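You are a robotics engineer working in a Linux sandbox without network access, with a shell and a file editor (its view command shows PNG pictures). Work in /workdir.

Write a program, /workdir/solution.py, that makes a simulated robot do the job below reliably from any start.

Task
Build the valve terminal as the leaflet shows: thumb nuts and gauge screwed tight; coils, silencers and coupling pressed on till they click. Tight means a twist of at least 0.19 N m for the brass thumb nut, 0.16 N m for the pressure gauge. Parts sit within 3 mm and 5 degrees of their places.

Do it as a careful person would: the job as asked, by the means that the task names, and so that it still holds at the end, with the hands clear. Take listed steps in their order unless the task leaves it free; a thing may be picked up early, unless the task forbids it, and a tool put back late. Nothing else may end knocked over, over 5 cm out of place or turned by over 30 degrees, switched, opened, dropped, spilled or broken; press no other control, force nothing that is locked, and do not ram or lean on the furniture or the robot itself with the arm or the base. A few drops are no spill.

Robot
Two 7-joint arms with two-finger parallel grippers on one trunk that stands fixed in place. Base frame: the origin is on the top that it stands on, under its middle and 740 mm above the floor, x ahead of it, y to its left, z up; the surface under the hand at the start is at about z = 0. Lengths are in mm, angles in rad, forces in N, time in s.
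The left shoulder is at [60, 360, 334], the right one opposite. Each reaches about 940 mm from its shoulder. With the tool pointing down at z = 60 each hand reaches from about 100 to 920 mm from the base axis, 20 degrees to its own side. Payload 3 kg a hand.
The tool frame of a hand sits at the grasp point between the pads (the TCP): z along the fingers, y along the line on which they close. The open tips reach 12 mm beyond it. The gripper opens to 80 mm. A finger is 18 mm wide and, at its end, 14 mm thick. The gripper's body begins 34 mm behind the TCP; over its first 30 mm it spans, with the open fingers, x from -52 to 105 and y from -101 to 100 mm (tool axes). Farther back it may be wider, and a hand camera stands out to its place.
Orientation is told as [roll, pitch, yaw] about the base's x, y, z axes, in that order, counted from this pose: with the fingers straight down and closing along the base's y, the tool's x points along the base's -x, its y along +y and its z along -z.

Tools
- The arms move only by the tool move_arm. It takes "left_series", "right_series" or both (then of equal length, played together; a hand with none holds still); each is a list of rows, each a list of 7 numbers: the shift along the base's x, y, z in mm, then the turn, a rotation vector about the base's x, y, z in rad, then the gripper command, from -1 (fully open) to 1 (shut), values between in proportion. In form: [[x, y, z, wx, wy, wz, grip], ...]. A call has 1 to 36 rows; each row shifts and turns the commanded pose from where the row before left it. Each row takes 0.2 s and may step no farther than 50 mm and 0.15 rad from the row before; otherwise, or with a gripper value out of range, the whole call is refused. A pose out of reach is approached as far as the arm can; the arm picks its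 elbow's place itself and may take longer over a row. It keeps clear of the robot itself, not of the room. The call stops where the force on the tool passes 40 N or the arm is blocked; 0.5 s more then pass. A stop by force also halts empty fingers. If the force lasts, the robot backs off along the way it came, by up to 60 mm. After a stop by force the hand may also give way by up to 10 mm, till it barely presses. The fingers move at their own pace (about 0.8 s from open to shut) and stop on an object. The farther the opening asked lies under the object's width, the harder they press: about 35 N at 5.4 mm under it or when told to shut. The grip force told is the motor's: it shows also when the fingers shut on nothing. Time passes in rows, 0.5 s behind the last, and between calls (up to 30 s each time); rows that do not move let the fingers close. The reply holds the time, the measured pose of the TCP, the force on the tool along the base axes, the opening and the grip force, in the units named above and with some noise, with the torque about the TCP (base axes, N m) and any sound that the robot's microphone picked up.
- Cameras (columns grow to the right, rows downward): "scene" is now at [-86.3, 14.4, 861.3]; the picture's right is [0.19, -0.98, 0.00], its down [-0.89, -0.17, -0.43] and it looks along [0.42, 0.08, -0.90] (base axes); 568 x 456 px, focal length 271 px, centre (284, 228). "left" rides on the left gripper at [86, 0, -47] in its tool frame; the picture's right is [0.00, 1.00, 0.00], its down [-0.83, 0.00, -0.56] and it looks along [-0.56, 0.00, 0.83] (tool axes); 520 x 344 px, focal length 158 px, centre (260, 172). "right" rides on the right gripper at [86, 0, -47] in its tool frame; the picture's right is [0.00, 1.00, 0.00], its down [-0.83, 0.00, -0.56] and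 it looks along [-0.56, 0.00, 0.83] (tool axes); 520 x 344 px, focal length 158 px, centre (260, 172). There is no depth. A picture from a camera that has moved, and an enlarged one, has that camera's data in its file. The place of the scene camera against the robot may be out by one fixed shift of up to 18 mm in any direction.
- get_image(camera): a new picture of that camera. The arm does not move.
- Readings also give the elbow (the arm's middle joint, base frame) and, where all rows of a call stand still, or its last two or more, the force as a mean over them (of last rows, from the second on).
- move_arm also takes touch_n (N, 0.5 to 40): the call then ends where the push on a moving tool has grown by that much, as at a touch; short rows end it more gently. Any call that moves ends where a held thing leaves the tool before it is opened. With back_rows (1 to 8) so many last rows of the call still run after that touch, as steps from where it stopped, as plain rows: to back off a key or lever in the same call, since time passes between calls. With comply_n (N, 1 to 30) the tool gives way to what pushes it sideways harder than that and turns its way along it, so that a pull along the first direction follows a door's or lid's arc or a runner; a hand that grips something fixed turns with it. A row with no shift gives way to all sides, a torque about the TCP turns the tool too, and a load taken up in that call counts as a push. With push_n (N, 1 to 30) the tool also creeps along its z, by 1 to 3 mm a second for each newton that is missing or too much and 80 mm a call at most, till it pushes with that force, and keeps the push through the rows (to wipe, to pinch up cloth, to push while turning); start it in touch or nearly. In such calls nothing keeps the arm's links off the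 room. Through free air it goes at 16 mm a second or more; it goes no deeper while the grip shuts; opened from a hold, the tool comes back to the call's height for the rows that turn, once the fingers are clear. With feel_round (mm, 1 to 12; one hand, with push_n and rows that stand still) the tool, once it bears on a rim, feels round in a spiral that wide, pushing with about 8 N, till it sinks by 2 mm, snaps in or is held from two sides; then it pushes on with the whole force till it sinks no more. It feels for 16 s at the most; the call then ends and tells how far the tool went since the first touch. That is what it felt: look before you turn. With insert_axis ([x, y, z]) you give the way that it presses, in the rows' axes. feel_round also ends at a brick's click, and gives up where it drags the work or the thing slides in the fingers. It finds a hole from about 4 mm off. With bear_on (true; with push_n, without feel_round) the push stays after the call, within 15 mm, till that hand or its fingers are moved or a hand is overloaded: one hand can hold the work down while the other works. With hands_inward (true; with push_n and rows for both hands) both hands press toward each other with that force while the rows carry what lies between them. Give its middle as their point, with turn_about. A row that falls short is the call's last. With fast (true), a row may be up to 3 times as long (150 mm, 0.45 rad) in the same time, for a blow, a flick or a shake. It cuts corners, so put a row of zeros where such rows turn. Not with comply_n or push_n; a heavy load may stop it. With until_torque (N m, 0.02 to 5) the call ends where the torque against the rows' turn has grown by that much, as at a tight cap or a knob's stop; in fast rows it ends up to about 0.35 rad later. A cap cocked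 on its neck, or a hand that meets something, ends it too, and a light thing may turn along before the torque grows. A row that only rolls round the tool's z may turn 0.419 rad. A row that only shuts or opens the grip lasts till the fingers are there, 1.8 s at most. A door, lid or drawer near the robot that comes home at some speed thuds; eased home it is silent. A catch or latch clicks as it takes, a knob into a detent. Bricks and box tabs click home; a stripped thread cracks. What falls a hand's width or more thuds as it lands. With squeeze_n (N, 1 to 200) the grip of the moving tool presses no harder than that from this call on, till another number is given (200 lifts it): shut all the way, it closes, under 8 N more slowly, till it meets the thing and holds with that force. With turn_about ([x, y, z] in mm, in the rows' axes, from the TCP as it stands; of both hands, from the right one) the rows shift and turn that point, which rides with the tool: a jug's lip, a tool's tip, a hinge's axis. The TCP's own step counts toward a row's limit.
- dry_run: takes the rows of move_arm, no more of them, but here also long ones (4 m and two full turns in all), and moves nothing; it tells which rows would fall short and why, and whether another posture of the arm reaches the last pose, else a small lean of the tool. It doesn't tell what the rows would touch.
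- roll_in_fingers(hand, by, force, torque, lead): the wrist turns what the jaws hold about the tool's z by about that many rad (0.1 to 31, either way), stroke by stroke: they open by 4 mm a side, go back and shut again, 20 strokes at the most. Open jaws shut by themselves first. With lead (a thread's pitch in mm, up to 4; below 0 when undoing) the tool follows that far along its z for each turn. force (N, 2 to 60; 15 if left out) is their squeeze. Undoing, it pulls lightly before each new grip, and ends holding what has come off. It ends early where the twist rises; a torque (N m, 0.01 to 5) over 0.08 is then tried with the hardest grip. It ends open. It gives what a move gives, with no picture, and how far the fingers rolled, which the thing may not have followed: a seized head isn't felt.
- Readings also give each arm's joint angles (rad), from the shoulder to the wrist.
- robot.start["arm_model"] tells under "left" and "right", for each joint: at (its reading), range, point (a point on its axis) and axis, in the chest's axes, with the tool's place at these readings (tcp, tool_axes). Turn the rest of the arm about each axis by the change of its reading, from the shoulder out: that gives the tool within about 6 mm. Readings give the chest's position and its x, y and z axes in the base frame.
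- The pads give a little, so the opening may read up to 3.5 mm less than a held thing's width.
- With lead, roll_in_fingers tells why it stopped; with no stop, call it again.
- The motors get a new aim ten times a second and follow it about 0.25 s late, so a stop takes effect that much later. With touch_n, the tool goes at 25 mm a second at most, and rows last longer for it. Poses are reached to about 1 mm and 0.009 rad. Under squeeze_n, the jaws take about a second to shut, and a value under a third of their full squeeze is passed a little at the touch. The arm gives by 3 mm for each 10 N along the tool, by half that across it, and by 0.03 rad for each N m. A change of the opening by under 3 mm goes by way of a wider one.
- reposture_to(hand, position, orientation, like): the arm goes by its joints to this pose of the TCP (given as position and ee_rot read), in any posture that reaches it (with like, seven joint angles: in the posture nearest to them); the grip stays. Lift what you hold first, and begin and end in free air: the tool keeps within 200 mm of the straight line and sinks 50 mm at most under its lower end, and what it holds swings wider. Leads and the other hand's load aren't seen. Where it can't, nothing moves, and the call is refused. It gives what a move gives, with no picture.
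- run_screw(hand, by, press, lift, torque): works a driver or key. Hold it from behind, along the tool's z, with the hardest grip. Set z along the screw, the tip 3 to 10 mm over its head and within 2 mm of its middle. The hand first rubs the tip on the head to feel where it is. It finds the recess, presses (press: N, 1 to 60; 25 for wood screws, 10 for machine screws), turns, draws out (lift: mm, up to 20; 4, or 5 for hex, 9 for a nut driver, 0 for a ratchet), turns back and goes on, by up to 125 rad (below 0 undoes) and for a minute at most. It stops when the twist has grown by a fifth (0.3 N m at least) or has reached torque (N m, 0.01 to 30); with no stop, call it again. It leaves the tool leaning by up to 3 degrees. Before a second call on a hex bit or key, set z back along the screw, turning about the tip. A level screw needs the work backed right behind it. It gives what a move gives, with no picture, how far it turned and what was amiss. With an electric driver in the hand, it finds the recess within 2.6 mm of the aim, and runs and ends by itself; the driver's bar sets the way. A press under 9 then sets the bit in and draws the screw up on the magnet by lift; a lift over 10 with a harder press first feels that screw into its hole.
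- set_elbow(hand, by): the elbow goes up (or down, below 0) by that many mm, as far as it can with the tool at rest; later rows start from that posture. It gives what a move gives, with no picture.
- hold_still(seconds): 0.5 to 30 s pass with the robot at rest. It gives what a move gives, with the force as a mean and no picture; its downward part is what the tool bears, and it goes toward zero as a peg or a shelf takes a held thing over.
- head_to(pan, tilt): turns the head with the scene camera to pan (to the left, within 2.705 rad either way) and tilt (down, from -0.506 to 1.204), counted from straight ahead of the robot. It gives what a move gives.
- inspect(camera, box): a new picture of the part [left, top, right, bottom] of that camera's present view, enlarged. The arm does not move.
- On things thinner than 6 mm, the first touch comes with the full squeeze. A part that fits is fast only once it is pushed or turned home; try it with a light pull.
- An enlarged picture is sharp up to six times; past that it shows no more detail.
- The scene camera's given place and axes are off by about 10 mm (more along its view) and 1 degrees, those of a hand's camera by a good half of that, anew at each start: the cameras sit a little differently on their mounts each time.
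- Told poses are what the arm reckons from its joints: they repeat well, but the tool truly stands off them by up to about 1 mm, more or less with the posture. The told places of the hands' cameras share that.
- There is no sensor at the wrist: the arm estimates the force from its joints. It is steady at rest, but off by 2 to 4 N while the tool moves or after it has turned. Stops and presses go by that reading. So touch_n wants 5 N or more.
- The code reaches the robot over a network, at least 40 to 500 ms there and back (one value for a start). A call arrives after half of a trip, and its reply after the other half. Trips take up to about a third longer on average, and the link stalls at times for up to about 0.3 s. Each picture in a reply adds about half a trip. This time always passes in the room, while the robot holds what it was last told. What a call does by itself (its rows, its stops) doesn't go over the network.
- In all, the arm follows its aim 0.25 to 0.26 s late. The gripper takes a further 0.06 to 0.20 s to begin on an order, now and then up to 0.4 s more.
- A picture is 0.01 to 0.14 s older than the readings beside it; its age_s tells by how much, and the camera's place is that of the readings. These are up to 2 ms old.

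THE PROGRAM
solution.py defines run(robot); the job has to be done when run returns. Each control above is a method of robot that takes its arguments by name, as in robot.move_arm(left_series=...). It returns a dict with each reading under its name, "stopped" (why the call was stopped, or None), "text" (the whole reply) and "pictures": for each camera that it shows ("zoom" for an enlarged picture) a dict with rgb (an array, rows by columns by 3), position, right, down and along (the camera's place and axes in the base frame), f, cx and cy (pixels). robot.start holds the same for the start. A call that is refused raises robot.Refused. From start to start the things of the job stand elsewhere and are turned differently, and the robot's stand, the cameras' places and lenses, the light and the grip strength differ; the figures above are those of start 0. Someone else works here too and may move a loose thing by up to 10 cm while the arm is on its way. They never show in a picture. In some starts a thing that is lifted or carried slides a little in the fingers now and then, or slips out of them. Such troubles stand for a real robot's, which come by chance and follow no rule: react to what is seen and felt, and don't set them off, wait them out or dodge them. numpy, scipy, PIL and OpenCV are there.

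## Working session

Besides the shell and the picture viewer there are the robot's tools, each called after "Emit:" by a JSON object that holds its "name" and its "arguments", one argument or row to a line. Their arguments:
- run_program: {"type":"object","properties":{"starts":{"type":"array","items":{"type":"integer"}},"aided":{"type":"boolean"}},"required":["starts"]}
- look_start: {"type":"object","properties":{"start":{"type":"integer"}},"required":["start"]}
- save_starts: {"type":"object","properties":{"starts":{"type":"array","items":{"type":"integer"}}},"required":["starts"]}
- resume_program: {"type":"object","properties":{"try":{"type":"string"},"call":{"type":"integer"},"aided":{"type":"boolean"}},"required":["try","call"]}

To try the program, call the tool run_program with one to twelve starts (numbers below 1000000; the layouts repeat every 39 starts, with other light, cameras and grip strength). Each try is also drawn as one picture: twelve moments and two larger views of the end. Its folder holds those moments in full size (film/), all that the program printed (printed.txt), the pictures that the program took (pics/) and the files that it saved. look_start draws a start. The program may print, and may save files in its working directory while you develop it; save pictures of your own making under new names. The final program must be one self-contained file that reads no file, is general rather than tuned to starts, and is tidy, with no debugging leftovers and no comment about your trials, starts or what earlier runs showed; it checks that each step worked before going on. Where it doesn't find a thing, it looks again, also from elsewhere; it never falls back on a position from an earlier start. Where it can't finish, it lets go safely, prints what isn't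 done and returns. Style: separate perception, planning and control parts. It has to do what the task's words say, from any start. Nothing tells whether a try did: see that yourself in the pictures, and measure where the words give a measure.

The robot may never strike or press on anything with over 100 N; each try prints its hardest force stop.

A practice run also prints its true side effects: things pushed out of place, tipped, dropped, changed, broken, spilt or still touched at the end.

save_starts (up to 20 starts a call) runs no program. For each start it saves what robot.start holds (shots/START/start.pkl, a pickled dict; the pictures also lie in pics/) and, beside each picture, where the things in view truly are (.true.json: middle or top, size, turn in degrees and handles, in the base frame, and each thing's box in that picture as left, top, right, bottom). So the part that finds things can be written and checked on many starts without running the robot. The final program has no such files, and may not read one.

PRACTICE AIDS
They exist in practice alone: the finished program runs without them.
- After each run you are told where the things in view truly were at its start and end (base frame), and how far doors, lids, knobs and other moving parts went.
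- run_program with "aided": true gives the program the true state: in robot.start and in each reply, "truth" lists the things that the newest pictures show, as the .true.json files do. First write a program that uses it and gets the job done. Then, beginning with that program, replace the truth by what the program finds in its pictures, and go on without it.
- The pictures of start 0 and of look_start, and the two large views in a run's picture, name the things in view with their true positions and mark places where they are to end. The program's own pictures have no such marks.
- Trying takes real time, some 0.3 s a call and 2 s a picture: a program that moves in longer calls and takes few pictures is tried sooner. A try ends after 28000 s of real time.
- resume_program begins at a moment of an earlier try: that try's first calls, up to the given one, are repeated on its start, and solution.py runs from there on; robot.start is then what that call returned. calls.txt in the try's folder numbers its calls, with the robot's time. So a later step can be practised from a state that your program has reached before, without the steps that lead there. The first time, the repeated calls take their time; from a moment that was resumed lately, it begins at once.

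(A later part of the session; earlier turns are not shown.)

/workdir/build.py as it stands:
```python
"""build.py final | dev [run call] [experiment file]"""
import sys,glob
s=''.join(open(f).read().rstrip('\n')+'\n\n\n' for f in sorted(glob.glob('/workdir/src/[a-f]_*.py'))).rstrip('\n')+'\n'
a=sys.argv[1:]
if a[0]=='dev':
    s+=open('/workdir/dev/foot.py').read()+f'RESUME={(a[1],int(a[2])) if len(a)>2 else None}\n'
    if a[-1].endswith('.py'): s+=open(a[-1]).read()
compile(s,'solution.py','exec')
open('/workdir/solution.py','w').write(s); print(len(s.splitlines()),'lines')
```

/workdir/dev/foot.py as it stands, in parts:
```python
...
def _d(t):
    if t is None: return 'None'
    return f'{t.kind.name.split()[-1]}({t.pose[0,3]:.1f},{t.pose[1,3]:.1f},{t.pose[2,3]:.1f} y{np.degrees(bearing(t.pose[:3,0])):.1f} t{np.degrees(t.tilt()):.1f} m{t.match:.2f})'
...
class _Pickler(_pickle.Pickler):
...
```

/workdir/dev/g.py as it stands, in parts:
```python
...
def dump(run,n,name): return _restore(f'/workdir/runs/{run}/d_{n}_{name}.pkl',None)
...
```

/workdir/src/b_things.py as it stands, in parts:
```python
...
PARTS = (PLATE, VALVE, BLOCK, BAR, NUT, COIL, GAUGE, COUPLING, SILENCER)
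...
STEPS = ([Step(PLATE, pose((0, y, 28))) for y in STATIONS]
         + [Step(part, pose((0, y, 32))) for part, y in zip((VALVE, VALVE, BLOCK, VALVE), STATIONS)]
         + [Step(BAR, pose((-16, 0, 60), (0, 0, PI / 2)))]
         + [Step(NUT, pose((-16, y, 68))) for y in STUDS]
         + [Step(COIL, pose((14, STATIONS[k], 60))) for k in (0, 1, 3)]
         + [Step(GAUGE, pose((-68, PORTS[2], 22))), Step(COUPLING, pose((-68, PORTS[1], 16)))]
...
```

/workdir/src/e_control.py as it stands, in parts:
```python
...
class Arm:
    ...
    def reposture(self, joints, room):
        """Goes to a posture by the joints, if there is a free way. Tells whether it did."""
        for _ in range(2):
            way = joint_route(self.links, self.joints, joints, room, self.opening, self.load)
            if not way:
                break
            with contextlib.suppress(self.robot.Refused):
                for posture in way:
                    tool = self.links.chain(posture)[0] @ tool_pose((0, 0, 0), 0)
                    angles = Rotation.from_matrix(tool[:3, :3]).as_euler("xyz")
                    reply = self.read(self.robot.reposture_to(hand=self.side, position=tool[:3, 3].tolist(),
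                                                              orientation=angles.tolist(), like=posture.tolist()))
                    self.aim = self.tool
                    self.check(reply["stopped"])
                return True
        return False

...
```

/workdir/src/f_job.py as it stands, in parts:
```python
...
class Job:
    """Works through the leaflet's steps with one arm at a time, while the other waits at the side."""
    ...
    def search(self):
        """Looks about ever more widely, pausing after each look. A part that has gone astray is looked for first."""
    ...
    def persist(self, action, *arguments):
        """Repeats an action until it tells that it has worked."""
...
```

```bash
cd /workdir && cat > dev/x4.py <<'E'
def experiment(robot):
    j=Job(robot); j.persist(j.prepare)
    def missing(): return {p.name:sum(s.part is p for s in STEPS)-sum(t.kind is p for t in j.bench.loose) for p in PARTS if sum(s.part is p for s in STEPS)!=sum(t.kind is p for t in j.bench.loose)}
    print('MISSING',missing(),'t',robot.t); robot.limit=robot.t+130
    try:
        for _ in j.search():
            if max(missing().values(),default=0)<=0: break
    finally:
        print('MISSING',missing(),'t',robot.t); print('STOCK',' '.join(_d(t) for t in j.bench.loose))
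        with open('state_0.pkl','wb') as f: _Pickler(f).dump(j.__dict__)
E
python build.py dev dev/x4.py
```

```text
2178 lines
```

Emit:
{"name": "run_program", "arguments": {
  "starts": [39,40,41,43,44,45,46,47,48,49,50,51],
  "aided": true
}}

```text
start 39: the program ran to its end; ended at 96 s after 74 calls; force stops 0; side effects: none; picture: runs/019_start39/film.png
truly, at the start (base frame, mm): seal plate middle [280.0, 303.0, 12.0], turned -83.0 degrees; solenoid valve middle [216.0, 9.0, 26.0], turned -21.0 degrees; seal plate middle [274.0, 363.0, 12.0], turned -96.0 degrees; solenoid valve middle [423.0, 148.0, 26.0], turned 143.0 degrees; seal plate middle [277.0, 408.0, 12.0], turned -88.0 degrees; blanking block middle [547.0, 404.0, 14.0], turned -99.0 degrees; seal plate middle [284.0, 463.0, 12.0], turned -87.0 degrees; solenoid valve middle [398.0, 501.0, 26.0], turned -82.0 degrees; clamp bar middle [555.0, -171.0, 4.0], turned 27.0 degrees; brass thumb nut middle [461.0, 31.0, 8.0], turned -10.0 degrees; brass thumb nut middle [379.0, -118.0, 8.0], turned 164.0 degrees; valve coil middle [467.0, 251.0, 14.0], turned -45.0 degrees; valve coil middle [190.0, 92.0, 14.0], turned 84.0 degrees; valve coil middle [398.0, 354.0, 14.0], turned -144.0 degrees; pressure gauge middle [150.0, -127.0, 17.0], turned 122.0 degrees; silencer middle [95.0, -226.0, 23.0], turned 143.0 degrees
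truly, at the end (base frame, mm): seal plate middle [280.0, 303.0, 12.0], turned -83.0 degrees; solenoid valve middle [216.0, 9.0, 26.0], turned -21.0 degrees; seal plate middle [274.0, 363.0, 12.0], turned -96.0 degrees; solenoid valve middle [423.0, 148.0, 26.0], turned 143.0 degrees; seal plate middle [277.0, 408.0, 12.0], turned -88.0 degrees; blanking block middle [547.0, 404.0, 14.0], turned -99.0 degrees; seal plate middle [284.0, 463.0, 12.0], turned -87.0 degrees; solenoid valve middle [398.0, 501.0, 26.0], turned -82.0 degrees; clamp bar middle [555.0, -171.0, 4.0], turned 27.0 degrees; brass thumb nut middle [461.0, 31.0, 8.0], turned -10.0 degrees; brass thumb nut middle [379.0, -118.0, 8.0], turned 164.0 degrees; valve coil middle [467.0, 251.0, 14.0], turned -45.0 degrees; valve coil middle [190.0, 92.0, 14.0], turned 84.0 degrees; valve coil middle [398.0, 354.0, 14.0], turned -144.0 degrees; pressure gauge middle [150.0, -127.0, 17.0], turned 122.0 degrees; silencer middle [95.0, -226.0, 23.0], turned 143.0 degrees

start 40: the program ran to its end; ended at 106 s after 82 calls; force stops 0; side effects: none; picture: runs/019_start40/film.png
truly, at the start (base frame, mm): seal plate middle [287.0, 193.0, 12.0], turned -85.0 degrees; solenoid valve middle [234.0, 100.0, 26.0], turned -147.0 degrees; seal plate middle [280.0, 254.0, 12.0], turned -90.0 degrees; solenoid valve middle [410.0, 174.0, 26.0], turned 129.0 degrees; seal plate middle [277.0, 309.0, 12.0], turned -87.0 degrees; blanking block middle [510.0, 205.0, 14.0], turned 27.0 degrees; seal plate middle [280.0, 366.0, 12.0], turned -90.0 degrees; solenoid valve middle [412.0, 294.0, 26.0], turned -149.0 degrees; clamp bar middle [341.0, -162.0, 4.0], turned 180.0 degrees;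 brass thumb nut middle [160.0, -222.0, 8.0], turned -6.0 degrees; brass thumb nut middle [423.0, -230.0, 8.0], turned -15.0 degrees; valve coil middle [449.0, 53.0, 14.0], turned -123.0 degrees; valve coil middle [487.0, -61.0, 14.0], turned -156.0 degrees; valve coil middle [406.0, 372.0, 14.0], turned 97.0 degrees; pressure gauge middle [382.0, -290.0, 17.0], turned 161.0 degrees; silencer middle [480.0, -123.0, 23.0], turned -117.0 degrees
truly, at the end (base frame, mm): seal plate middle [287.0, 193.0, 12.0], turned -85.0 degrees; solenoid valve middle [234.0, 100.0, 26.0], turned -147.0 degrees; seal plate middle [280.0, 254.0, 12.0], turned -90.0 degrees; solenoid valve middle [410.0, 174.0, 26.0], turned 129.0 degrees; seal plate middle [277.0, 309.0, 12.0], turned -87.0 degrees; blanking block middle [510.0, 205.0, 14.0], turned 27.0 degrees; seal plate middle [280.0, 366.0, 12.0], turned -90.0 degrees; solenoid valve middle [412.0, 294.0, 26.0], turned -149.0 degrees; clamp bar middle [341.0, -162.0, 4.0], turned 180.0 degrees; brass thumb nut middle [160.0, -222.0, 8.0], turned -6.0 degrees; brass thumb nut middle [423.0, -230.0, 8.0], turned -15.0 degrees; valve coil middle [449.0, 53.0, 14.0], turned -123.0 degrees; valve coil middle [487.0, -61.0, 14.0], turned -156.0 degrees; valve coil middle [406.0, 372.0, 14.0], turned 97.0 degrees; pressure gauge middle [382.0, -290.0, 17.0], turned 161.0 degrees; silencer middle [480.0, -123.0, 23.0], turned -117.0 degrees

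start 41: the program ran to its end; ended at 138 s after 86 calls; force stops 0; side effects: none; picture: runs/019_start41/film.png
truly, at the start (base frame, mm): seal plate middle [280.0, 198.0, 12.0], turned -90.0 degrees; solenoid valve middle [368.0, 211.0, 26.0], turned 25.0 degrees; seal plate middle [280.0, 260.0, 12.0], turned -84.0 degrees; solenoid valve middle [559.0, 295.0, 26.0], turned 149.0 degrees; seal plate middle [276.0, 317.0, 12.0], turned -91.0 degrees; blanking block middle [538.0, 183.0, 14.0], turned 168.0 degrees; seal plate middle [275.0, 360.0, 12.0], turned -87.0 degrees; solenoid valve middle [401.0, 436.0, 26.0], turned 11.0 degrees; clamp bar middle [174.0, -146.0, 4.0], turned -100.0 degrees; brass thumb nut middle [390.0, -204.0, 8.0], turned -140.0 degrees; brass thumb nut middle [438.0, 75.0, 8.0], turned 157.0 degrees; valve coil middle [217.0, 206.0, 14.0], turned 83.0 degrees; valve coil middle [462.0, 217.0, 14.0], turned -156.0 degrees; valve coil middle [457.0, 353.0, 14.0], turned -29.0 degrees; pressure gauge middle [221.0, -160.0, 17.0], turned 72.0 degrees; silencer middle [303.0, -311.0, 23.0], turned -36.0 degrees
truly, at the end (base frame, mm): seal plate middle [280.0, 198.0, 12.0], turned -90.0 degrees; solenoid valve middle [368.0, 211.0, 26.0], turned 25.0 degrees; seal plate middle [280.0, 260.0, 12.0], turned -84.0 degrees; solenoid valve middle [559.0, 295.0, 26.0], turned 149.0 degrees; seal plate middle [276.0, 317.0, 12.0], turned -91.0 degrees; blanking block middle [538.0, 183.0, 14.0], turned 168.0 degrees; seal plate middle [275.0, 360.0, 12.0], turned -87.0 degrees; solenoid valve middle [401.0, 436.0, 26.0], turned 11.0 degrees; clamp bar middle [174.0, -146.0, 4.0], turned -100.0 degrees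; brass thumb nut middle [390.0, -204.0, 8.0], turned -140.0 degrees; brass thumb nut middle [438.0, 75.0, 8.0], turned 157.0 degrees; valve coil middle [217.0, 206.0, 14.0], turned 83.0 degrees; valve coil middle [462.0, 217.0, 14.0], turned -156.0 degrees; valve coil middle [457.0, 353.0, 14.0], turned -29.0 degrees; pressure gauge middle [221.0, -160.0, 17.0], turned 72.0 degrees; silencer middle [303.0, -311.0, 23.0], turned -36.0 degrees

start 43: the program ran to its end; ended at 82 s after 77 calls; force stops 0; side effects: none; picture: runs/019_start43/film.png
truly, at the start (base frame, mm): seal plate middle [235.0, 102.0, 12.0], turned -91.0 degrees; solenoid valve middle [497.0, 207.0, 26.0], turned 179.0 degrees; seal plate middle [229.0, 146.0, 12.0], turned -93.0 degrees; solenoid valve middle [337.0, 269.0, 26.0], turned -52.0 degrees; seal plate middle [225.0, 215.0, 12.0], turned -88.0 degrees; blanking block middle [318.0, 135.0, 14.0], turned -87.0 degrees; seal plate middle [230.0, 266.0, 12.0], turned -90.0 degrees; solenoid valve middle [390.0, 86.0, 26.0], turned -175.0 degrees; clamp bar middle [404.0, -295.0, 4.0], turned -94.0 degrees; brass thumb nut middle [42.0, -241.0, 8.0], turned -73.0 degrees; brass thumb nut middle [382.0, -120.0, 8.0], turned -122.0 degrees; valve coil middle [369.0, 3.0, 14.0], turned -121.0 degrees; valve coil middle [114.0, 62.0, 14.0], turned -169.0 degrees; valve coil middle [454.0, -200.0, 14.0], turned -163.0 degrees; pressure gauge middle [331.0, -299.0, 17.0], turned -59.0 degrees; silencer middle [192.0, 19.0, 23.0], turned 121.0 degrees
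truly, at the end (base frame, mm): seal plate middle [235.0, 102.0, 12.0], turned -91.0 degrees; solenoid valve middle [497.0, 207.0, 26.0], turned 179.0 degrees; seal plate middle [229.0, 146.0, 12.0], turned -93.0 degrees; solenoid valve middle [337.0, 269.0, 26.0], turned -52.0 degrees; seal plate middle [225.0, 215.0, 12.0], turned -88.0 degrees; blanking block middle [318.0, 135.0, 14.0], turned -87.0 degrees; seal plate middle [230.0, 266.0, 12.0], turned -90.0 degrees; solenoid valve middle [390.0, 86.0, 26.0], turned -175.0 degrees; clamp bar middle [404.0, -295.0, 4.0], turned -94.0 degrees; brass thumb nut middle [42.0, -241.0, 8.0], turned -73.0 degrees; brass thumb nut middle [382.0, -120.0, 8.0], turned -122.0 degrees; valve coil middle [369.0, 3.0, 14.0], turned -121.0 degrees; valve coil middle [114.0, 62.0, 14.0], turned -169.0 degrees; valve coil middle [454.0, -200.0, 14.0], turned -163.0 degrees; pressure gauge middle [331.0, -299.0, 17.0], turned -59.0 degrees; silencer middle [192.0, 19.0, 23.0], turned 121.0 degrees

start 44: the program ran to its end; ended at 122 s after 89 calls; force stops 0; side effects: none; picture: runs/019_start44/film.png
truly, at the start (base frame, mm): seal plate middle [230.0, 192.0, 12.0], turned -86.0 degrees; solenoid valve middle [412.0, -33.0, 26.0], turned -150.0 degrees; seal plate middle [232.0, 245.0, 12.0], turned -97.0 degrees; solenoid valve middle [495.0, 338.0, 26.0], turned 80.0 degrees; seal plate middle [230.0, 322.0, 12.0], turned -90.0 degrees; blanking block middle [229.0, 431.0, 14.0], turned 121.0 degrees; seal plate middle [230.0, 366.0, 12.0], turned -90.0 degrees; solenoid valve middle [403.0, 381.0, 26.0], turned -136.0 degrees; clamp bar middle [447.0, -240.0, 4.0], turned 91.0 degrees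; brass thumb nut middle [432.0, 36.0, 8.0], turned -1.0 degrees; brass thumb nut middle [175.0, -377.0, 8.0], turned -77.0 degrees; valve coil middle [300.0, 239.0, 14.0], turned 28.0 degrees; valve coil middle [129.0, 199.0, 14.0], turned -79.0 degrees; valve coil middle [412.0, 183.0, 14.0], turned -20.0 degrees; pressure gauge middle [315.0, -318.0, 17.0], turned 89.0 degrees; silencer middle [301.0, -207.0, 23.0], turned -103.0 degrees
truly, at the end (base frame, mm): seal plate middle [230.0, 192.0, 12.0], turned -86.0 degrees; solenoid valve middle [412.0, -33.0, 26.0], turned -150.0 degrees; seal plate middle [232.0, 245.0, 12.0], turned -97.0 degrees; solenoid valve middle [495.0, 338.0, 26.0], turned 80.0 degrees; seal plate middle [230.0, 322.0, 12.0], turned -90.0 degrees; blanking block middle [229.0, 431.0, 14.0], turned 121.0 degrees; seal plate middle [230.0, 366.0, 12.0], turned -90.0 degrees; solenoid valve middle [403.0, 381.0, 26.0], turned -136.0 degrees; clamp bar middle [447.0, -240.0, 4.0], turned 91.0 degrees; brass thumb nut middle [432.0, 36.0, 8.0], turned -1.0 degrees; brass thumb nut middle [175.0, -377.0, 8.0], turned -77.0 degrees; valve coil middle [300.0, 239.0, 14.0], turned 28.0 degrees; valve coil middle [129.0, 199.0, 14.0], turned -79.0 degrees; valve coil middle [412.0, 183.0, 14.0], turned -20.0 degrees; pressure gauge middle [315.0, -318.0, 17.0], turned 89.0 degrees; silencer middle [301.0, -207.0, 23.0], turned -103.0 degrees

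start 45: the program ran to its end; ended at 175 s after 120 calls; force stops 0; side effects: none; picture: runs/019_start45/film.png
truly, at the start (base frame, mm): seal plate middle [280.0, -2.0, 12.0], turned -90.0 degrees; solenoid valve middle [404.0, 60.0, 26.0], turned 101.0 degrees; seal plate middle [276.0, 66.0, 12.0], turned -99.0 degrees; solenoid valve middle [100.0, -46.0, 26.0], turned 53.0 degrees; seal plate middle [287.0, 115.0, 12.0], turned -87.0 degrees; blanking block middle [141.0, 230.0, 14.0], turned 52.0 degrees; seal plate middle [274.0, 166.0, 12.0], turned -88.0 degrees; solenoid valve middle [393.0, 135.0, 26.0], turned 97.0 degrees; clamp bar middle [432.0, -148.0, 4.0], turned -80.0 degrees; brass thumb nut middle [216.0, -238.0, 8.0], turned -97.0 degrees; brass thumb nut middle [379.0, -381.0, 8.0], turned 100.0 degrees; valve coil middle [299.0, 236.0, 14.0], turned 109.0 degrees; valve coil middle [238.0, -186.0, 14.0], turned -90.0 degrees; valve coil middle [541.0, 138.0, 14.0], turned -2.0 degrees; pressure gauge middle [597.0, -429.0, 17.0], turned 19.0 degrees; silencer middle [333.0, -361.0, 23.0], turned -62.0 degrees
truly, at the end (base frame, mm): seal plate middle [280.0, -2.0, 12.0], turned -90.0 degrees; solenoid valve middle [404.0, 60.0, 26.0], turned 101.0 degrees; seal plate middle [276.0, 66.0, 12.0], turned -99.0 degrees; solenoid valve middle [100.0, -46.0, 26.0], turned 53.0 degrees; seal plate middle [287.0, 115.0, 12.0], turned -87.0 degrees; blanking block middle [141.0, 230.0, 14.0], turned 52.0 degrees; seal plate middle [274.0, 166.0, 12.0], turned -88.0 degrees; solenoid valve middle [393.0, 135.0, 26.0], turned 97.0 degrees; clamp bar middle [432.0, -148.0, 4.0], turned -80.0 degrees; brass thumb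 nut middle [216.0, -238.0, 8.0], turned -97.0 degrees; brass thumb nut middle [379.0, -381.0, 8.0], turned 100.0 degrees; valve coil middle [299.0, 236.0, 14.0], turned 109.0 degrees; valve coil middle [238.0, -186.0, 14.0], turned -90.0 degrees; valve coil middle [541.0, 138.0, 14.0], turned -2.0 degrees; pressure gauge middle [597.0, -429.0, 17.0], turned 19.0 degrees; silencer middle [333.0, -361.0, 23.0], turned -62.0 degrees

start 46: the program ran to its end; ended at 84 s after 71 calls; force stops 0; side effects: none; picture: runs/019_start46/film.png
truly, at the start (base frame, mm): seal plate middle [278.0, 205.0, 12.0], turned -81.0 degrees; solenoid valve middle [103.0, 39.0, 26.0], turned -34.0 degrees; seal plate middle [287.0, 266.0, 12.0], turned -87.0 degrees; solenoid valve middle [445.0, 22.0, 26.0], turned -77.0 degrees; seal plate middle [280.0, 310.0, 12.0], turned -90.0 degrees; blanking block middle [86.0, 168.0, 14.0], turned -167.0 degrees; seal plate middle [278.0, 359.0, 12.0], turned -88.0 degrees; solenoid valve middle [427.0, 417.0, 26.0], turned -43.0 degrees; clamp bar middle [316.0, -411.0, 4.0], turned 85.0 degrees; brass thumb nut middle [435.0, -168.0, 8.0], turned 163.0 degrees; brass thumb nut middle [437.0, -114.0, 8.0], turned 138.0 degrees; valve coil middle [343.0, 419.0, 14.0], turned -136.0 degrees; valve coil middle [160.0, -25.0, 14.0], turned 85.0 degrees; valve coil middle [530.0, 240.0, 14.0], turned -167.0 degrees; pressure gauge middle [424.0, -246.0, 17.0], turned -81.0 degrees; silencer middle [506.0, -16.0, 23.0], turned -103.0 degrees
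truly, at the end (base frame, mm): seal plate middle [278.0, 205.0, 12.0], turned -81.0 degrees; solenoid valve middle [103.0, 39.0, 26.0], turned -34.0 degrees; seal plate middle [287.0, 266.0, 12.0], turned -87.0 degrees; solenoid valve middle [445.0, 22.0, 26.0], turned -77.0 degrees; seal plate middle [280.0, 310.0, 12.0], turned -90.0 degrees; blanking block middle [86.0, 168.0, 14.0], turned -167.0 degrees; seal plate middle [278.0, 359.0, 12.0], turned -88.0 degrees; solenoid valve middle [427.0, 417.0, 26.0], turned -43.0 degrees; clamp bar middle [316.0, -411.0, 4.0], turned 85.0 degrees; brass thumb nut middle [435.0, -168.0, 8.0], turned 163.0 degrees; brass thumb nut middle [437.0, -114.0, 8.0], turned 138.0 degrees; valve coil middle [343.0, 419.0, 14.0], turned -136.0 degrees; valve coil middle [160.0, -25.0, 14.0], turned 85.0 degrees; valve coil middle [530.0, 240.0, 14.0], turned -167.0 degrees; pressure gauge middle [424.0, -246.0, 17.0], turned -81.0 degrees; silencer middle [506.0, -16.0, 23.0], turned -103.0 degrees

start 47: the program ran to its end; ended at 155 s after 121 calls; force stops 0; side effects: none; picture: runs/019_start47/film.png
truly, at the start (base frame, mm): seal plate middle [280.0, 98.0, 12.0], turned -90.0 degrees; solenoid valve middle [423.0, 330.0, 26.0], turned 132.0 degrees; seal plate middle [274.0, 159.0, 12.0], turned -92.0 degrees; solenoid valve middle [421.0, -80.0, 26.0], turned 52.0 degrees; seal plate middle [280.0, 208.0, 12.0], turned -94.0 degrees; blanking block middle [392.0, 256.0, 14.0], turned -79.0 degrees; seal plate middle [280.0, 266.0, 12.0], turned -90.0 degrees; solenoid valve middle [226.0, -60.0, 26.0], turned -18.0 degrees; clamp bar middle [471.0, -275.0, 4.0], turned -88.0 degrees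; brass thumb nut middle [412.0, -172.0, 8.0], turned -70.0 degrees; brass thumb nut middle [215.0, -361.0, 8.0], turned 36.0 degrees; valve coil middle [491.0, 198.0, 14.0], turned -96.0 degrees; valve coil middle [226.0, 9.0, 14.0], turned -19.0 degrees; valve coil middle [443.0, 71.0, 14.0], turned -126.0 degrees; pressure gauge middle [383.0, -499.0, 17.0], turned 37.0 degrees; silencer middle [143.0, -92.0, 23.0], turned 35.0 degrees
truly, at the end (base frame, mm): seal plate middle [280.0, 98.0, 12.0], turned -90.0 degrees; solenoid valve middle [423.0, 330.0, 26.0], turned 132.0 degrees; seal plate middle [274.0, 159.0, 12.0], turned -92.0 degrees; solenoid valve middle [421.0, -80.0, 26.0], turned 52.0 degrees; seal plate middle [280.0, 208.0, 12.0], turned -94.0 degrees; blanking block middle [392.0, 256.0, 14.0], turned -79.0 degrees; seal plate middle [280.0, 266.0, 12.0], turned -90.0 degrees; solenoid valve middle [226.0, -60.0, 26.0], turned -18.0 degrees; clamp bar middle [471.0, -275.0, 4.0], turned -88.0 degrees; brass thumb nut middle [412.0, -172.0, 8.0], turned -70.0 degrees; brass thumb nut middle [215.0, -361.0, 8.0], turned 36.0 degrees; valve coil middle [491.0, 198.0, 14.0], turned -96.0 degrees; valve coil middle [226.0, 9.0, 14.0], turned -19.0 degrees; valve coil middle [443.0, 71.0, 14.0], turned -126.0 degrees; pressure gauge middle [383.0, -499.0, 17.0], turned 37.0 degrees; silencer middle [143.0, -92.0, 23.0], turned 35.0 degrees

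start 48: the program ran to its end; ended at 220 s after 176 calls; force stops 0; side effects: none; picture: runs/019_start48/film.png
truly, at the start (base frame, mm): seal plate middle [284.0, 250.0, 12.0], turned -97.0 degrees; solenoid valve middle [182.0, 68.0, 26.0], turned 161.0 degrees; seal plate middle [280.0, 310.0, 12.0], turned -75.0 degrees; solenoid valve middle [449.0, 412.0, 26.0], turned 95.0 degrees; seal plate middle [280.0, 360.0, 12.0], turned -90.0 degrees; blanking block middle [204.0, 302.0, 14.0], turned 36.0 degrees; seal plate middle [280.0, 416.0, 12.0], turned -90.0 degrees; solenoid valve middle [194.0, 186.0, 26.0], turned -99.0 degrees; clamp bar middle [390.0, -258.0, 4.0], turned -72.0 degrees; brass thumb nut middle [455.0, 226.0, 8.0], turned 42.0 degrees; brass thumb nut middle [169.0, -271.0, 8.0], turned -135.0 degrees; valve coil middle [384.0, 463.0, 14.0], turned -128.0 degrees; valve coil middle [239.0, 495.0, 14.0], turned 61.0 degrees; valve coil middle [424.0, 348.0, 14.0], turned -82.0 degrees; pressure gauge middle [123.0, -67.0, 17.0], turned -15.0 degrees; silencer middle [422.0, -87.0, 9.0], turned 91.0 degrees
truly, at the end (base frame, mm): seal plate middle [284.0, 250.0, 12.0], turned -97.0 degrees; solenoid valve middle [182.0, 68.0, 26.0], turned 161.0 degrees; seal plate middle [280.0, 310.0, 12.0], turned -75.0 degrees; solenoid valve middle [449.0, 412.0, 26.0], turned 95.0 degrees; seal plate middle [280.0, 360.0, 12.0], turned -90.0 degrees; blanking block middle [204.0, 302.0, 14.0], turned 36.0 degrees; seal plate middle [280.0, 416.0, 12.0], turned -90.0 degrees; solenoid valve middle [194.0, 186.0, 26.0], turned -99.0 degrees; clamp bar middle [390.0, -258.0, 4.0], turned -72.0 degrees; brass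 thumb nut middle [455.0, 226.0, 8.0], turned 42.0 degrees; brass thumb nut middle [169.0, -271.0, 8.0], turned -135.0 degrees; valve coil middle [384.0, 463.0, 14.0], turned -128.0 degrees; valve coil middle [239.0, 495.0, 14.0], turned 61.0 degrees; valve coil middle [424.0, 348.0, 14.0], turned -82.0 degrees; pressure gauge middle [123.0, -67.0, 17.0], turned -15.0 degrees; silencer middle [422.0, -87.0, 9.0], turned 91.0 degrees

start 49: the program ran to its end; ended at 225 s after 162 calls; force stops 0; side effects: none; picture: runs/019_start49/film.png
truly, at the start (base frame, mm): seal plate middle [285.0, -103.0, 12.0], turned -88.0 degrees; solenoid valve middle [89.0, -128.0, 26.0], turned -142.0 degrees; seal plate middle [281.0, -50.0, 12.0], turned -103.0 degrees; solenoid valve middle [206.0, 0.0, 26.0], turned -29.0 degrees; seal plate middle [286.0, 19.0, 12.0], turned -97.0 degrees; blanking block middle [386.0, -111.0, 14.0], turned -117.0 degrees; seal plate middle [280.0, 66.0, 12.0], turned -90.0 degrees; solenoid valve middle [408.0, 0.0, 26.0], turned -59.0 degrees; brass thumb nut middle [446.0, -530.0, 8.0], turned 131.0 degrees; brass thumb nut middle [525.0, -571.0, 8.0], turned -48.0 degrees; valve coil middle [441.0, -281.0, 14.0], turned -113.0 degrees; valve coil middle [433.0, -334.0, 14.0], turned -17.0 degrees; valve coil middle [175.0, 61.0, 14.0], turned 73.0 degrees; silencer middle [492.0, -513.0, 23.0], turned -66.0 degrees; silencer middle [183.0, -275.0, 23.0], turned -123.0 degrees; hose coupling middle [476.0, -616.0, 17.0], turned 85.0 degrees
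truly, at the end (base frame, mm): seal plate middle [285.0, -103.0, 12.0], turned -88.0 degrees; solenoid valve middle [89.0, -128.0, 26.0], turned -142.0 degrees; seal plate middle [281.0, -50.0, 12.0], turned -103.0 degrees; solenoid valve middle [206.0, 0.0, 26.0], turned -29.0 degrees; seal plate middle [286.0, 19.0, 12.0], turned -97.0 degrees; blanking block middle [386.0, -111.0, 14.0], turned -117.0 degrees; seal plate middle [280.0, 66.0, 12.0], turned -90.0 degrees; solenoid valve middle [408.0, 0.0, 26.0], turned -59.0 degrees; valve coil middle [441.0, -281.0, 14.0], turned -113.0 degrees; valve coil middle [433.0, -334.0, 14.0], turned -17.0 degrees; valve coil middle [175.0, 61.0, 14.0], turned 73.0 degrees; valve leaflet middle [577.0, -182.0, 133.0], turned -88.0 degrees; cylinder cap middle [430.0, 215.0, 7.0], turned -90.0 degrees; cylinder cap middle [355.0, 215.0, 7.0], turned -90.0 degrees; cylinder cap middle [280.0, 215.0, 7.0], turned -90.0 degrees; piston spring middle [430.0, 285.0, 6.0], turned -90.0 degrees

start 50: the program ran to its end; ended at 222 s after 158 calls; force stops 0; side effects: none; picture: runs/019_start50/film.png
truly, at the start (base frame, mm): seal plate middle [272.0, 45.0, 12.0], turned -95.0 degrees; solenoid valve middle [167.0, 104.0, 26.0], turned 46.0 degrees; seal plate middle [276.0, 93.0, 12.0], turned -96.0 degrees; solenoid valve middle [471.0, 121.0, 26.0], turned 16.0 degrees; seal plate middle [283.0, 168.0, 12.0], turned -97.0 degrees; blanking block middle [357.0, 61.0, 14.0], turned 83.0 degrees; seal plate middle [275.0, 219.0, 12.0], turned -83.0 degrees; solenoid valve middle [233.0, -48.0, 26.0], turned 1.0 degrees; clamp bar middle [464.0, -211.0, 4.0], turned 59.0 degrees; brass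 thumb nut middle [243.0, -260.0, 8.0], turned -54.0 degrees; valve coil middle [459.0, -35.0, 14.0], turned 172.0 degrees; valve coil middle [354.0, 271.0, 14.0], turned -36.0 degrees; valve coil middle [420.0, 194.0, 14.0], turned 126.0 degrees; pressure gauge middle [442.0, -382.0, 17.0], turned -176.0 degrees; silencer middle [488.0, -354.0, 23.0], turned -78.0 degrees; valve leaflet middle [654.0, -141.0, 133.0], turned -88.0 degrees
truly, at the end (base frame, mm): seal plate middle [272.0, 45.0, 12.0], turned -95.0 degrees; solenoid valve middle [167.0, 104.0, 26.0], turned 46.0 degrees; seal plate middle [276.0, 93.0, 12.0], turned -96.0 degrees; solenoid valve middle [471.0, 121.0, 26.0], turned 16.0 degrees; seal plate middle [283.0, 168.0, 12.0], turned -97.0 degrees; blanking block middle [357.0, 61.0, 14.0], turned 83.0 degrees; seal plate middle [275.0, 219.0, 12.0], turned -83.0 degrees; solenoid valve middle [233.0, -48.0, 26.0], turned 1.0 degrees; clamp bar middle [464.0, -211.0, 4.0], turned 59.0 degrees; brass thumb nut middle [243.0, -260.0, 8.0], turned -54.0 degrees; valve coil middle [459.0, -35.0, 14.0], turned 172.0 degrees; valve coil middle [354.0, 271.0, 14.0], turned -36.0 degrees; valve coil middle [420.0, 194.0, 14.0], turned 126.0 degrees; pressure gauge middle [442.0, -382.0, 17.0], turned -176.0 degrees; silencer middle [488.0, -354.0, 23.0], turned -78.0 degrees; valve leaflet middle [654.0, -141.0, 133.0], turned -88.0 degrees
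^^^
  File "solution.py", line 1626, in swing
    self.follow(tools)
    ~~~~~~~~~~~^^^^^^^
  File "solution.py", line 1533, in follow
    reply = self.play(chunk, **options)
  File "solution.py", line 1523, in play
    reply = self.read(self.robot.move_arm(**{self.side + "_series": self.rows(tools, openings)}, **options))
                      ~~~~~~~~~~~~~~~~~~~^^^^^^^^^^^^^^^^^^^^^^^^^^^^^^^^^^^^^^^^^^^^^^^^^^^^^^^^^^^^^^^^^^
  File "solution.py", line 2093, in g
    if s.t > s.limit: raise SystemError('dev limit')
                      ^^^^^^^^^^^^^^^^^^^^^^^^^^^^^^
SystemError: dev limit

start 51: the program ran to its end; ended at 191 s after 137 calls; force stops 0; side effects: none; picture: runs/019_start51/film.png
truly, at the start (base frame, mm): seal plate middle [289.0, 4.0, 12.0], turned -90.0 degrees; solenoid valve middle [491.0, -54.0, 26.0], turned -25.0 degrees; seal plate middle [280.0, 54.0, 12.0], turned -90.0 degrees; solenoid valve middle [488.0, -244.0, 26.0], turned 170.0 degrees; seal plate middle [274.0, 119.0, 12.0], turned -90.0 degrees; blanking block middle [101.0, 192.0, 14.0], turned 93.0 degrees; seal plate middle [284.0, 168.0, 12.0], turned -85.0 degrees; solenoid valve middle [425.0, -184.0, 26.0], turned 151.0 degrees; clamp bar middle [412.0, -560.0, 4.0], turned -86.0 degrees; brass thumb nut middle [417.0, -381.0, 8.0], turned 26.0 degrees; valve coil middle [526.0, 17.0, 14.0], turned -42.0 degrees; valve coil middle [490.0, -151.0, 14.0], turned -163.0 degrees; valve coil middle [121.0, 5.0, 14.0], turned -91.0 degrees; pressure gauge middle [501.0, -470.0, 17.0], turned -31.0 degrees; silencer middle [238.0, -144.0, 23.0], turned -58.0 degrees; silencer middle [243.0, -203.0, 23.0], turned -1.0 degrees
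truly, at the end (base frame, mm): seal plate middle [289.0, 4.0, 12.0], turned -90.0 degrees; solenoid valve middle [491.0, -54.0, 26.0], turned -25.0 degrees; seal plate middle [280.0, 54.0, 12.0], turned -90.0 degrees; solenoid valve middle [488.0, -244.0, 26.0], turned 170.0 degrees; seal plate middle [274.0, 119.0, 12.0], turned -90.0 degrees; blanking block middle [101.0, 192.0, 14.0], turned 93.0 degrees; seal plate middle [284.0, 168.0, 12.0], turned -85.0 degrees; solenoid valve middle [425.0, -184.0, 26.0], turned 151.0 degrees; clamp bar middle [412.0, -560.0, 4.0], turned -86.0 degrees; brass thumb nut middle [55.0, -487.0, 8.0], turned -163.0 degrees; brass thumb nut middle [417.0, -381.0, 8.0], turned 26.0 degrees; valve coil middle [526.0, 17.0, 14.0], turned -42.0 degrees; valve coil middle [490.0, -151.0, 14.0], turned -163.0 degrees; valve coil middle [121.0, 5.0, 14.0], turned -91.0 degrees; pressure gauge middle [501.0, -470.0, 17.0], turned -31.0 degrees; silencer middle [238.0, -144.0, 23.0], turned -58.0 degrees
```

```bash
cd /workdir; for s in 39 40 41 43 44 45 46 47 48 49 50 51; do echo "-- $s $(grep -c REFUSED runs/019_start$s/out.txt) ref"; grep "MISSING\|trying\|find_leaf" runs/019_start$s/out.txt | tr '\n' ' ' | cut -c1-330; echo; done; grep -h "reposture" runs/019_start39/out.txt | head -9 | sed 's/F \[[^]]*\] T [-0-9.]* o [0-9.]*//; s/position: //; s/orientation: //; s/hand: //; s/reposture_to/RP/' | cut -c1-220
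```

```text
-- 39 0 ref
find_leaflet: leaflet(536.1,120.2,0.0 y0.2 t62.0 m0.81) cpu0.7 MISSING {} t 93.5 MISSING {} t 93.5 

-- 40 0 ref
find_leaflet: leaflet(521.6,-50.6,0.0 y-0.3 t62.0 m0.75) cpu0.6 MISSING {'silencer': 1} t 85.4 MISSING {'solenoid valve': -1, 'hose coupling': -1} t 104.7 

-- 41 0 ref
find_leaflet: leaflet(517.4,-88.5,0.0 y-2.8 t62.0 m0.73) cpu0.6 MISSING {'silencer': 1} t 111.3 MISSING {'pressure gauge': -2} t 135.6 

-- 43 0 ref
find_leaflet: leaflet(506.2,-111.7,0.0 y-1.0 t62.0 m0.78) cpu0.6 MISSING {} t 80.9 MISSING {} t 80.9 

-- 44 0 ref
find_leaflet: leaflet(478.2,73.0,0.0 y0.2 t62.0 m0.77) cpu0.5 MISSING {'silencer': 1} t 96.2 MISSING {} t 120.6 

-- 45 0 ref
find_leaflet: leaflet(519.6,-141.0,0.0 y2.0 t62.0 m0.81) cpu0.7 MISSING {'solenoid valve': 1, 'silencer': -1} t 98.3 MISSING {'silencer': -1} t 173.1 

-- 46 0 ref
find_leaflet: leaflet(559.0,-73.0,0.0 y0.4 t62.0 m0.79) cpu0.5 MISSING {} t 82.8 MISSING {} t 82.8 

-- 47 0 ref
find_leaflet: leaflet(556.7,-20.8,0.0 y-1.6 t62.0 m0.77) cpu0.5 MISSING {'hose coupling': 1} t 91.9 MISSING {'solenoid valve': -1, 'valve coil': -1, 'pressure gauge': -1, 'silencer': -2} t 154.0 

-- 48 0 ref
find_leaflet: leaflet(556.0,73.6,0.0 y-2.1 t62.0 m0.79) cpu0.6 MISSING {'valve coil': 1} t 91.5 MISSING {'solenoid valve': -1, 'silencer': -5} t 219.6 

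-- 49 0 ref
find_leaflet: leaflet(482.8,-185.0,0.0 y2.2 t62.0 m0.82) cpu0.7 MISSING {'clamp bar': 1, 'pressure gauge': 1} t 94.5 MISSING {'silencer': -1} t 224.0 

-- 50 0 ref
find_leaflet: leaflet(556.5,-145.3,0.0 y2.5 t62.0 m0.81) cpu0.6 MISSING {'thumb nut': 1} t 87.2 MISSING {'solenoid valve': 1, 'thumb nut': 1, 'valve coil': -1, 'pressure gauge': -2, 'hose coupling': -1, 'silencer': -1} t 222.1 

-- 51 0 ref
find_leaflet: leaflet(556.6,-248.0,0.0 y-0.4 t62.0 m0.80) cpu0.6 MISSING {'thumb nut': 1, 'hose coupling': 1, 'silencer': 1} t 87.4 MISSING {'solenoid valve': -1, 'pressure gauge': -1, 'silencer': -1} t 190.4 

  #3 t6 RP {right, [481.14, -426.33, 321.52], [-0.0, -0.0, -0.58], like: [-0.3, -0.36, 0.14, 2.47, 0.05, 1.02, 0.38]} [481.0, -426.6, 321.1] [-0.004, 0.0, -0.58]  q [-0.3, -0.4, 0.1, 2.5, 0.0, 1.0, 0.4]
  #4 t8 RP {right, [340.62, -690.14, 322.94], [-0.01, 0.0, -1.16], like: [-1.06, -0.34, 0.19, 2.45, 0.07, 1.03, 0.24]} [340.0, -690.1, 322.8] [-0.007, 0.0, -1.157]  q [-1.0, -0.3, 0.2, 2.5, 0.1, 1.0, 0.2]
  #5 t10 RP {right, [57.84, -800.29, 323.92], [-0.01, 0.01, -1.73], like: [-1.83, -0.32, 0.24, 2.42, 0.08, 1.03, 0.09]} [57.1, -800.0, 323.6] [-0.005, 0.007, -1.724]  q [-1.8, -0.3, 0.2, 2.4, 0.1, 1.0, 0.1]
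  #6 t12 RP {right, [-232.84, -698.16, 324.54], [-0.0, 0.01, -2.3], like: [-2.6, -0.3, 0.3, 2.4, 0.1, 1.04, -0.06]} [-232.8, -697.7, 324.2] [-0.002, 0.011, -2.306]  q [-2.5, -0.3, 0.2, 2.4, 0.1, 1.0, -0.0]
  #8 t15 RP {left, [351.77, 656.28, 354.93], [0.01, 0.0, 0.77], like: [-0.89, -0.42, 0.09, 2.44, 0.03, 1.12, -0.05]} [351.6, 656.7, 354.8] [0.005, -0.002, 0.773]  q [-0.9, -0.4, 0.1, 2.4, 0.0, 1.1, -0.1]
  #9 t18 RP {left, [73.8, 791.61, 340.62], [0.01, 0.0, 1.54], like: [-1.75, -0.36, 0.2, 2.42, 0.07, 1.08, -0.05]} [72.9, 791.4, 340.6] [0.01, 0.007, 1.541]  q [-1.7, -0.4, 0.1, 2.4, 0.0, 1.1, -0.0]
  #10 t20 RP {left, [-232.84, 698.16, 324.54], [0.0, 0.01, 2.3], like: [-2.6, -0.3, 0.3, 2.4, 0.1, 1.04, -0.06]} [-233.1, 698.5, 324.6] [0.002, 0.005, 2.307]  q [-2.5, -0.3, 0.2, 2.4, 0.1, 1.0, -0.0]
  #19 t27 RP {left, [59.44, 800.88, 294.16], [0.0, 0.01, 1.47], like: [-1.75, -0.28, 0.18, 2.47, 0.06, 0.95, -0.15]} [59.4, 800.6, 293.6] [0.0, 0.005, 1.468]  q [-1.7, -0.3, 0.1, 2.5, 0.0, 0.9, -0.1]
  #20 t30 RP {left, [342.25, 686.87, 265.06], [0.0, 0.0, 0.63], like: [-1.0, -0.26, 0.14, 2.54, 0.05, 0.86, -0.26]} [341.7, 687.1, 264.9] [0.0, 0.005, 0.635]  q [-1.0, -0.3, 0.2, 2.5, 0.1, 0.9, -0.3]
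```

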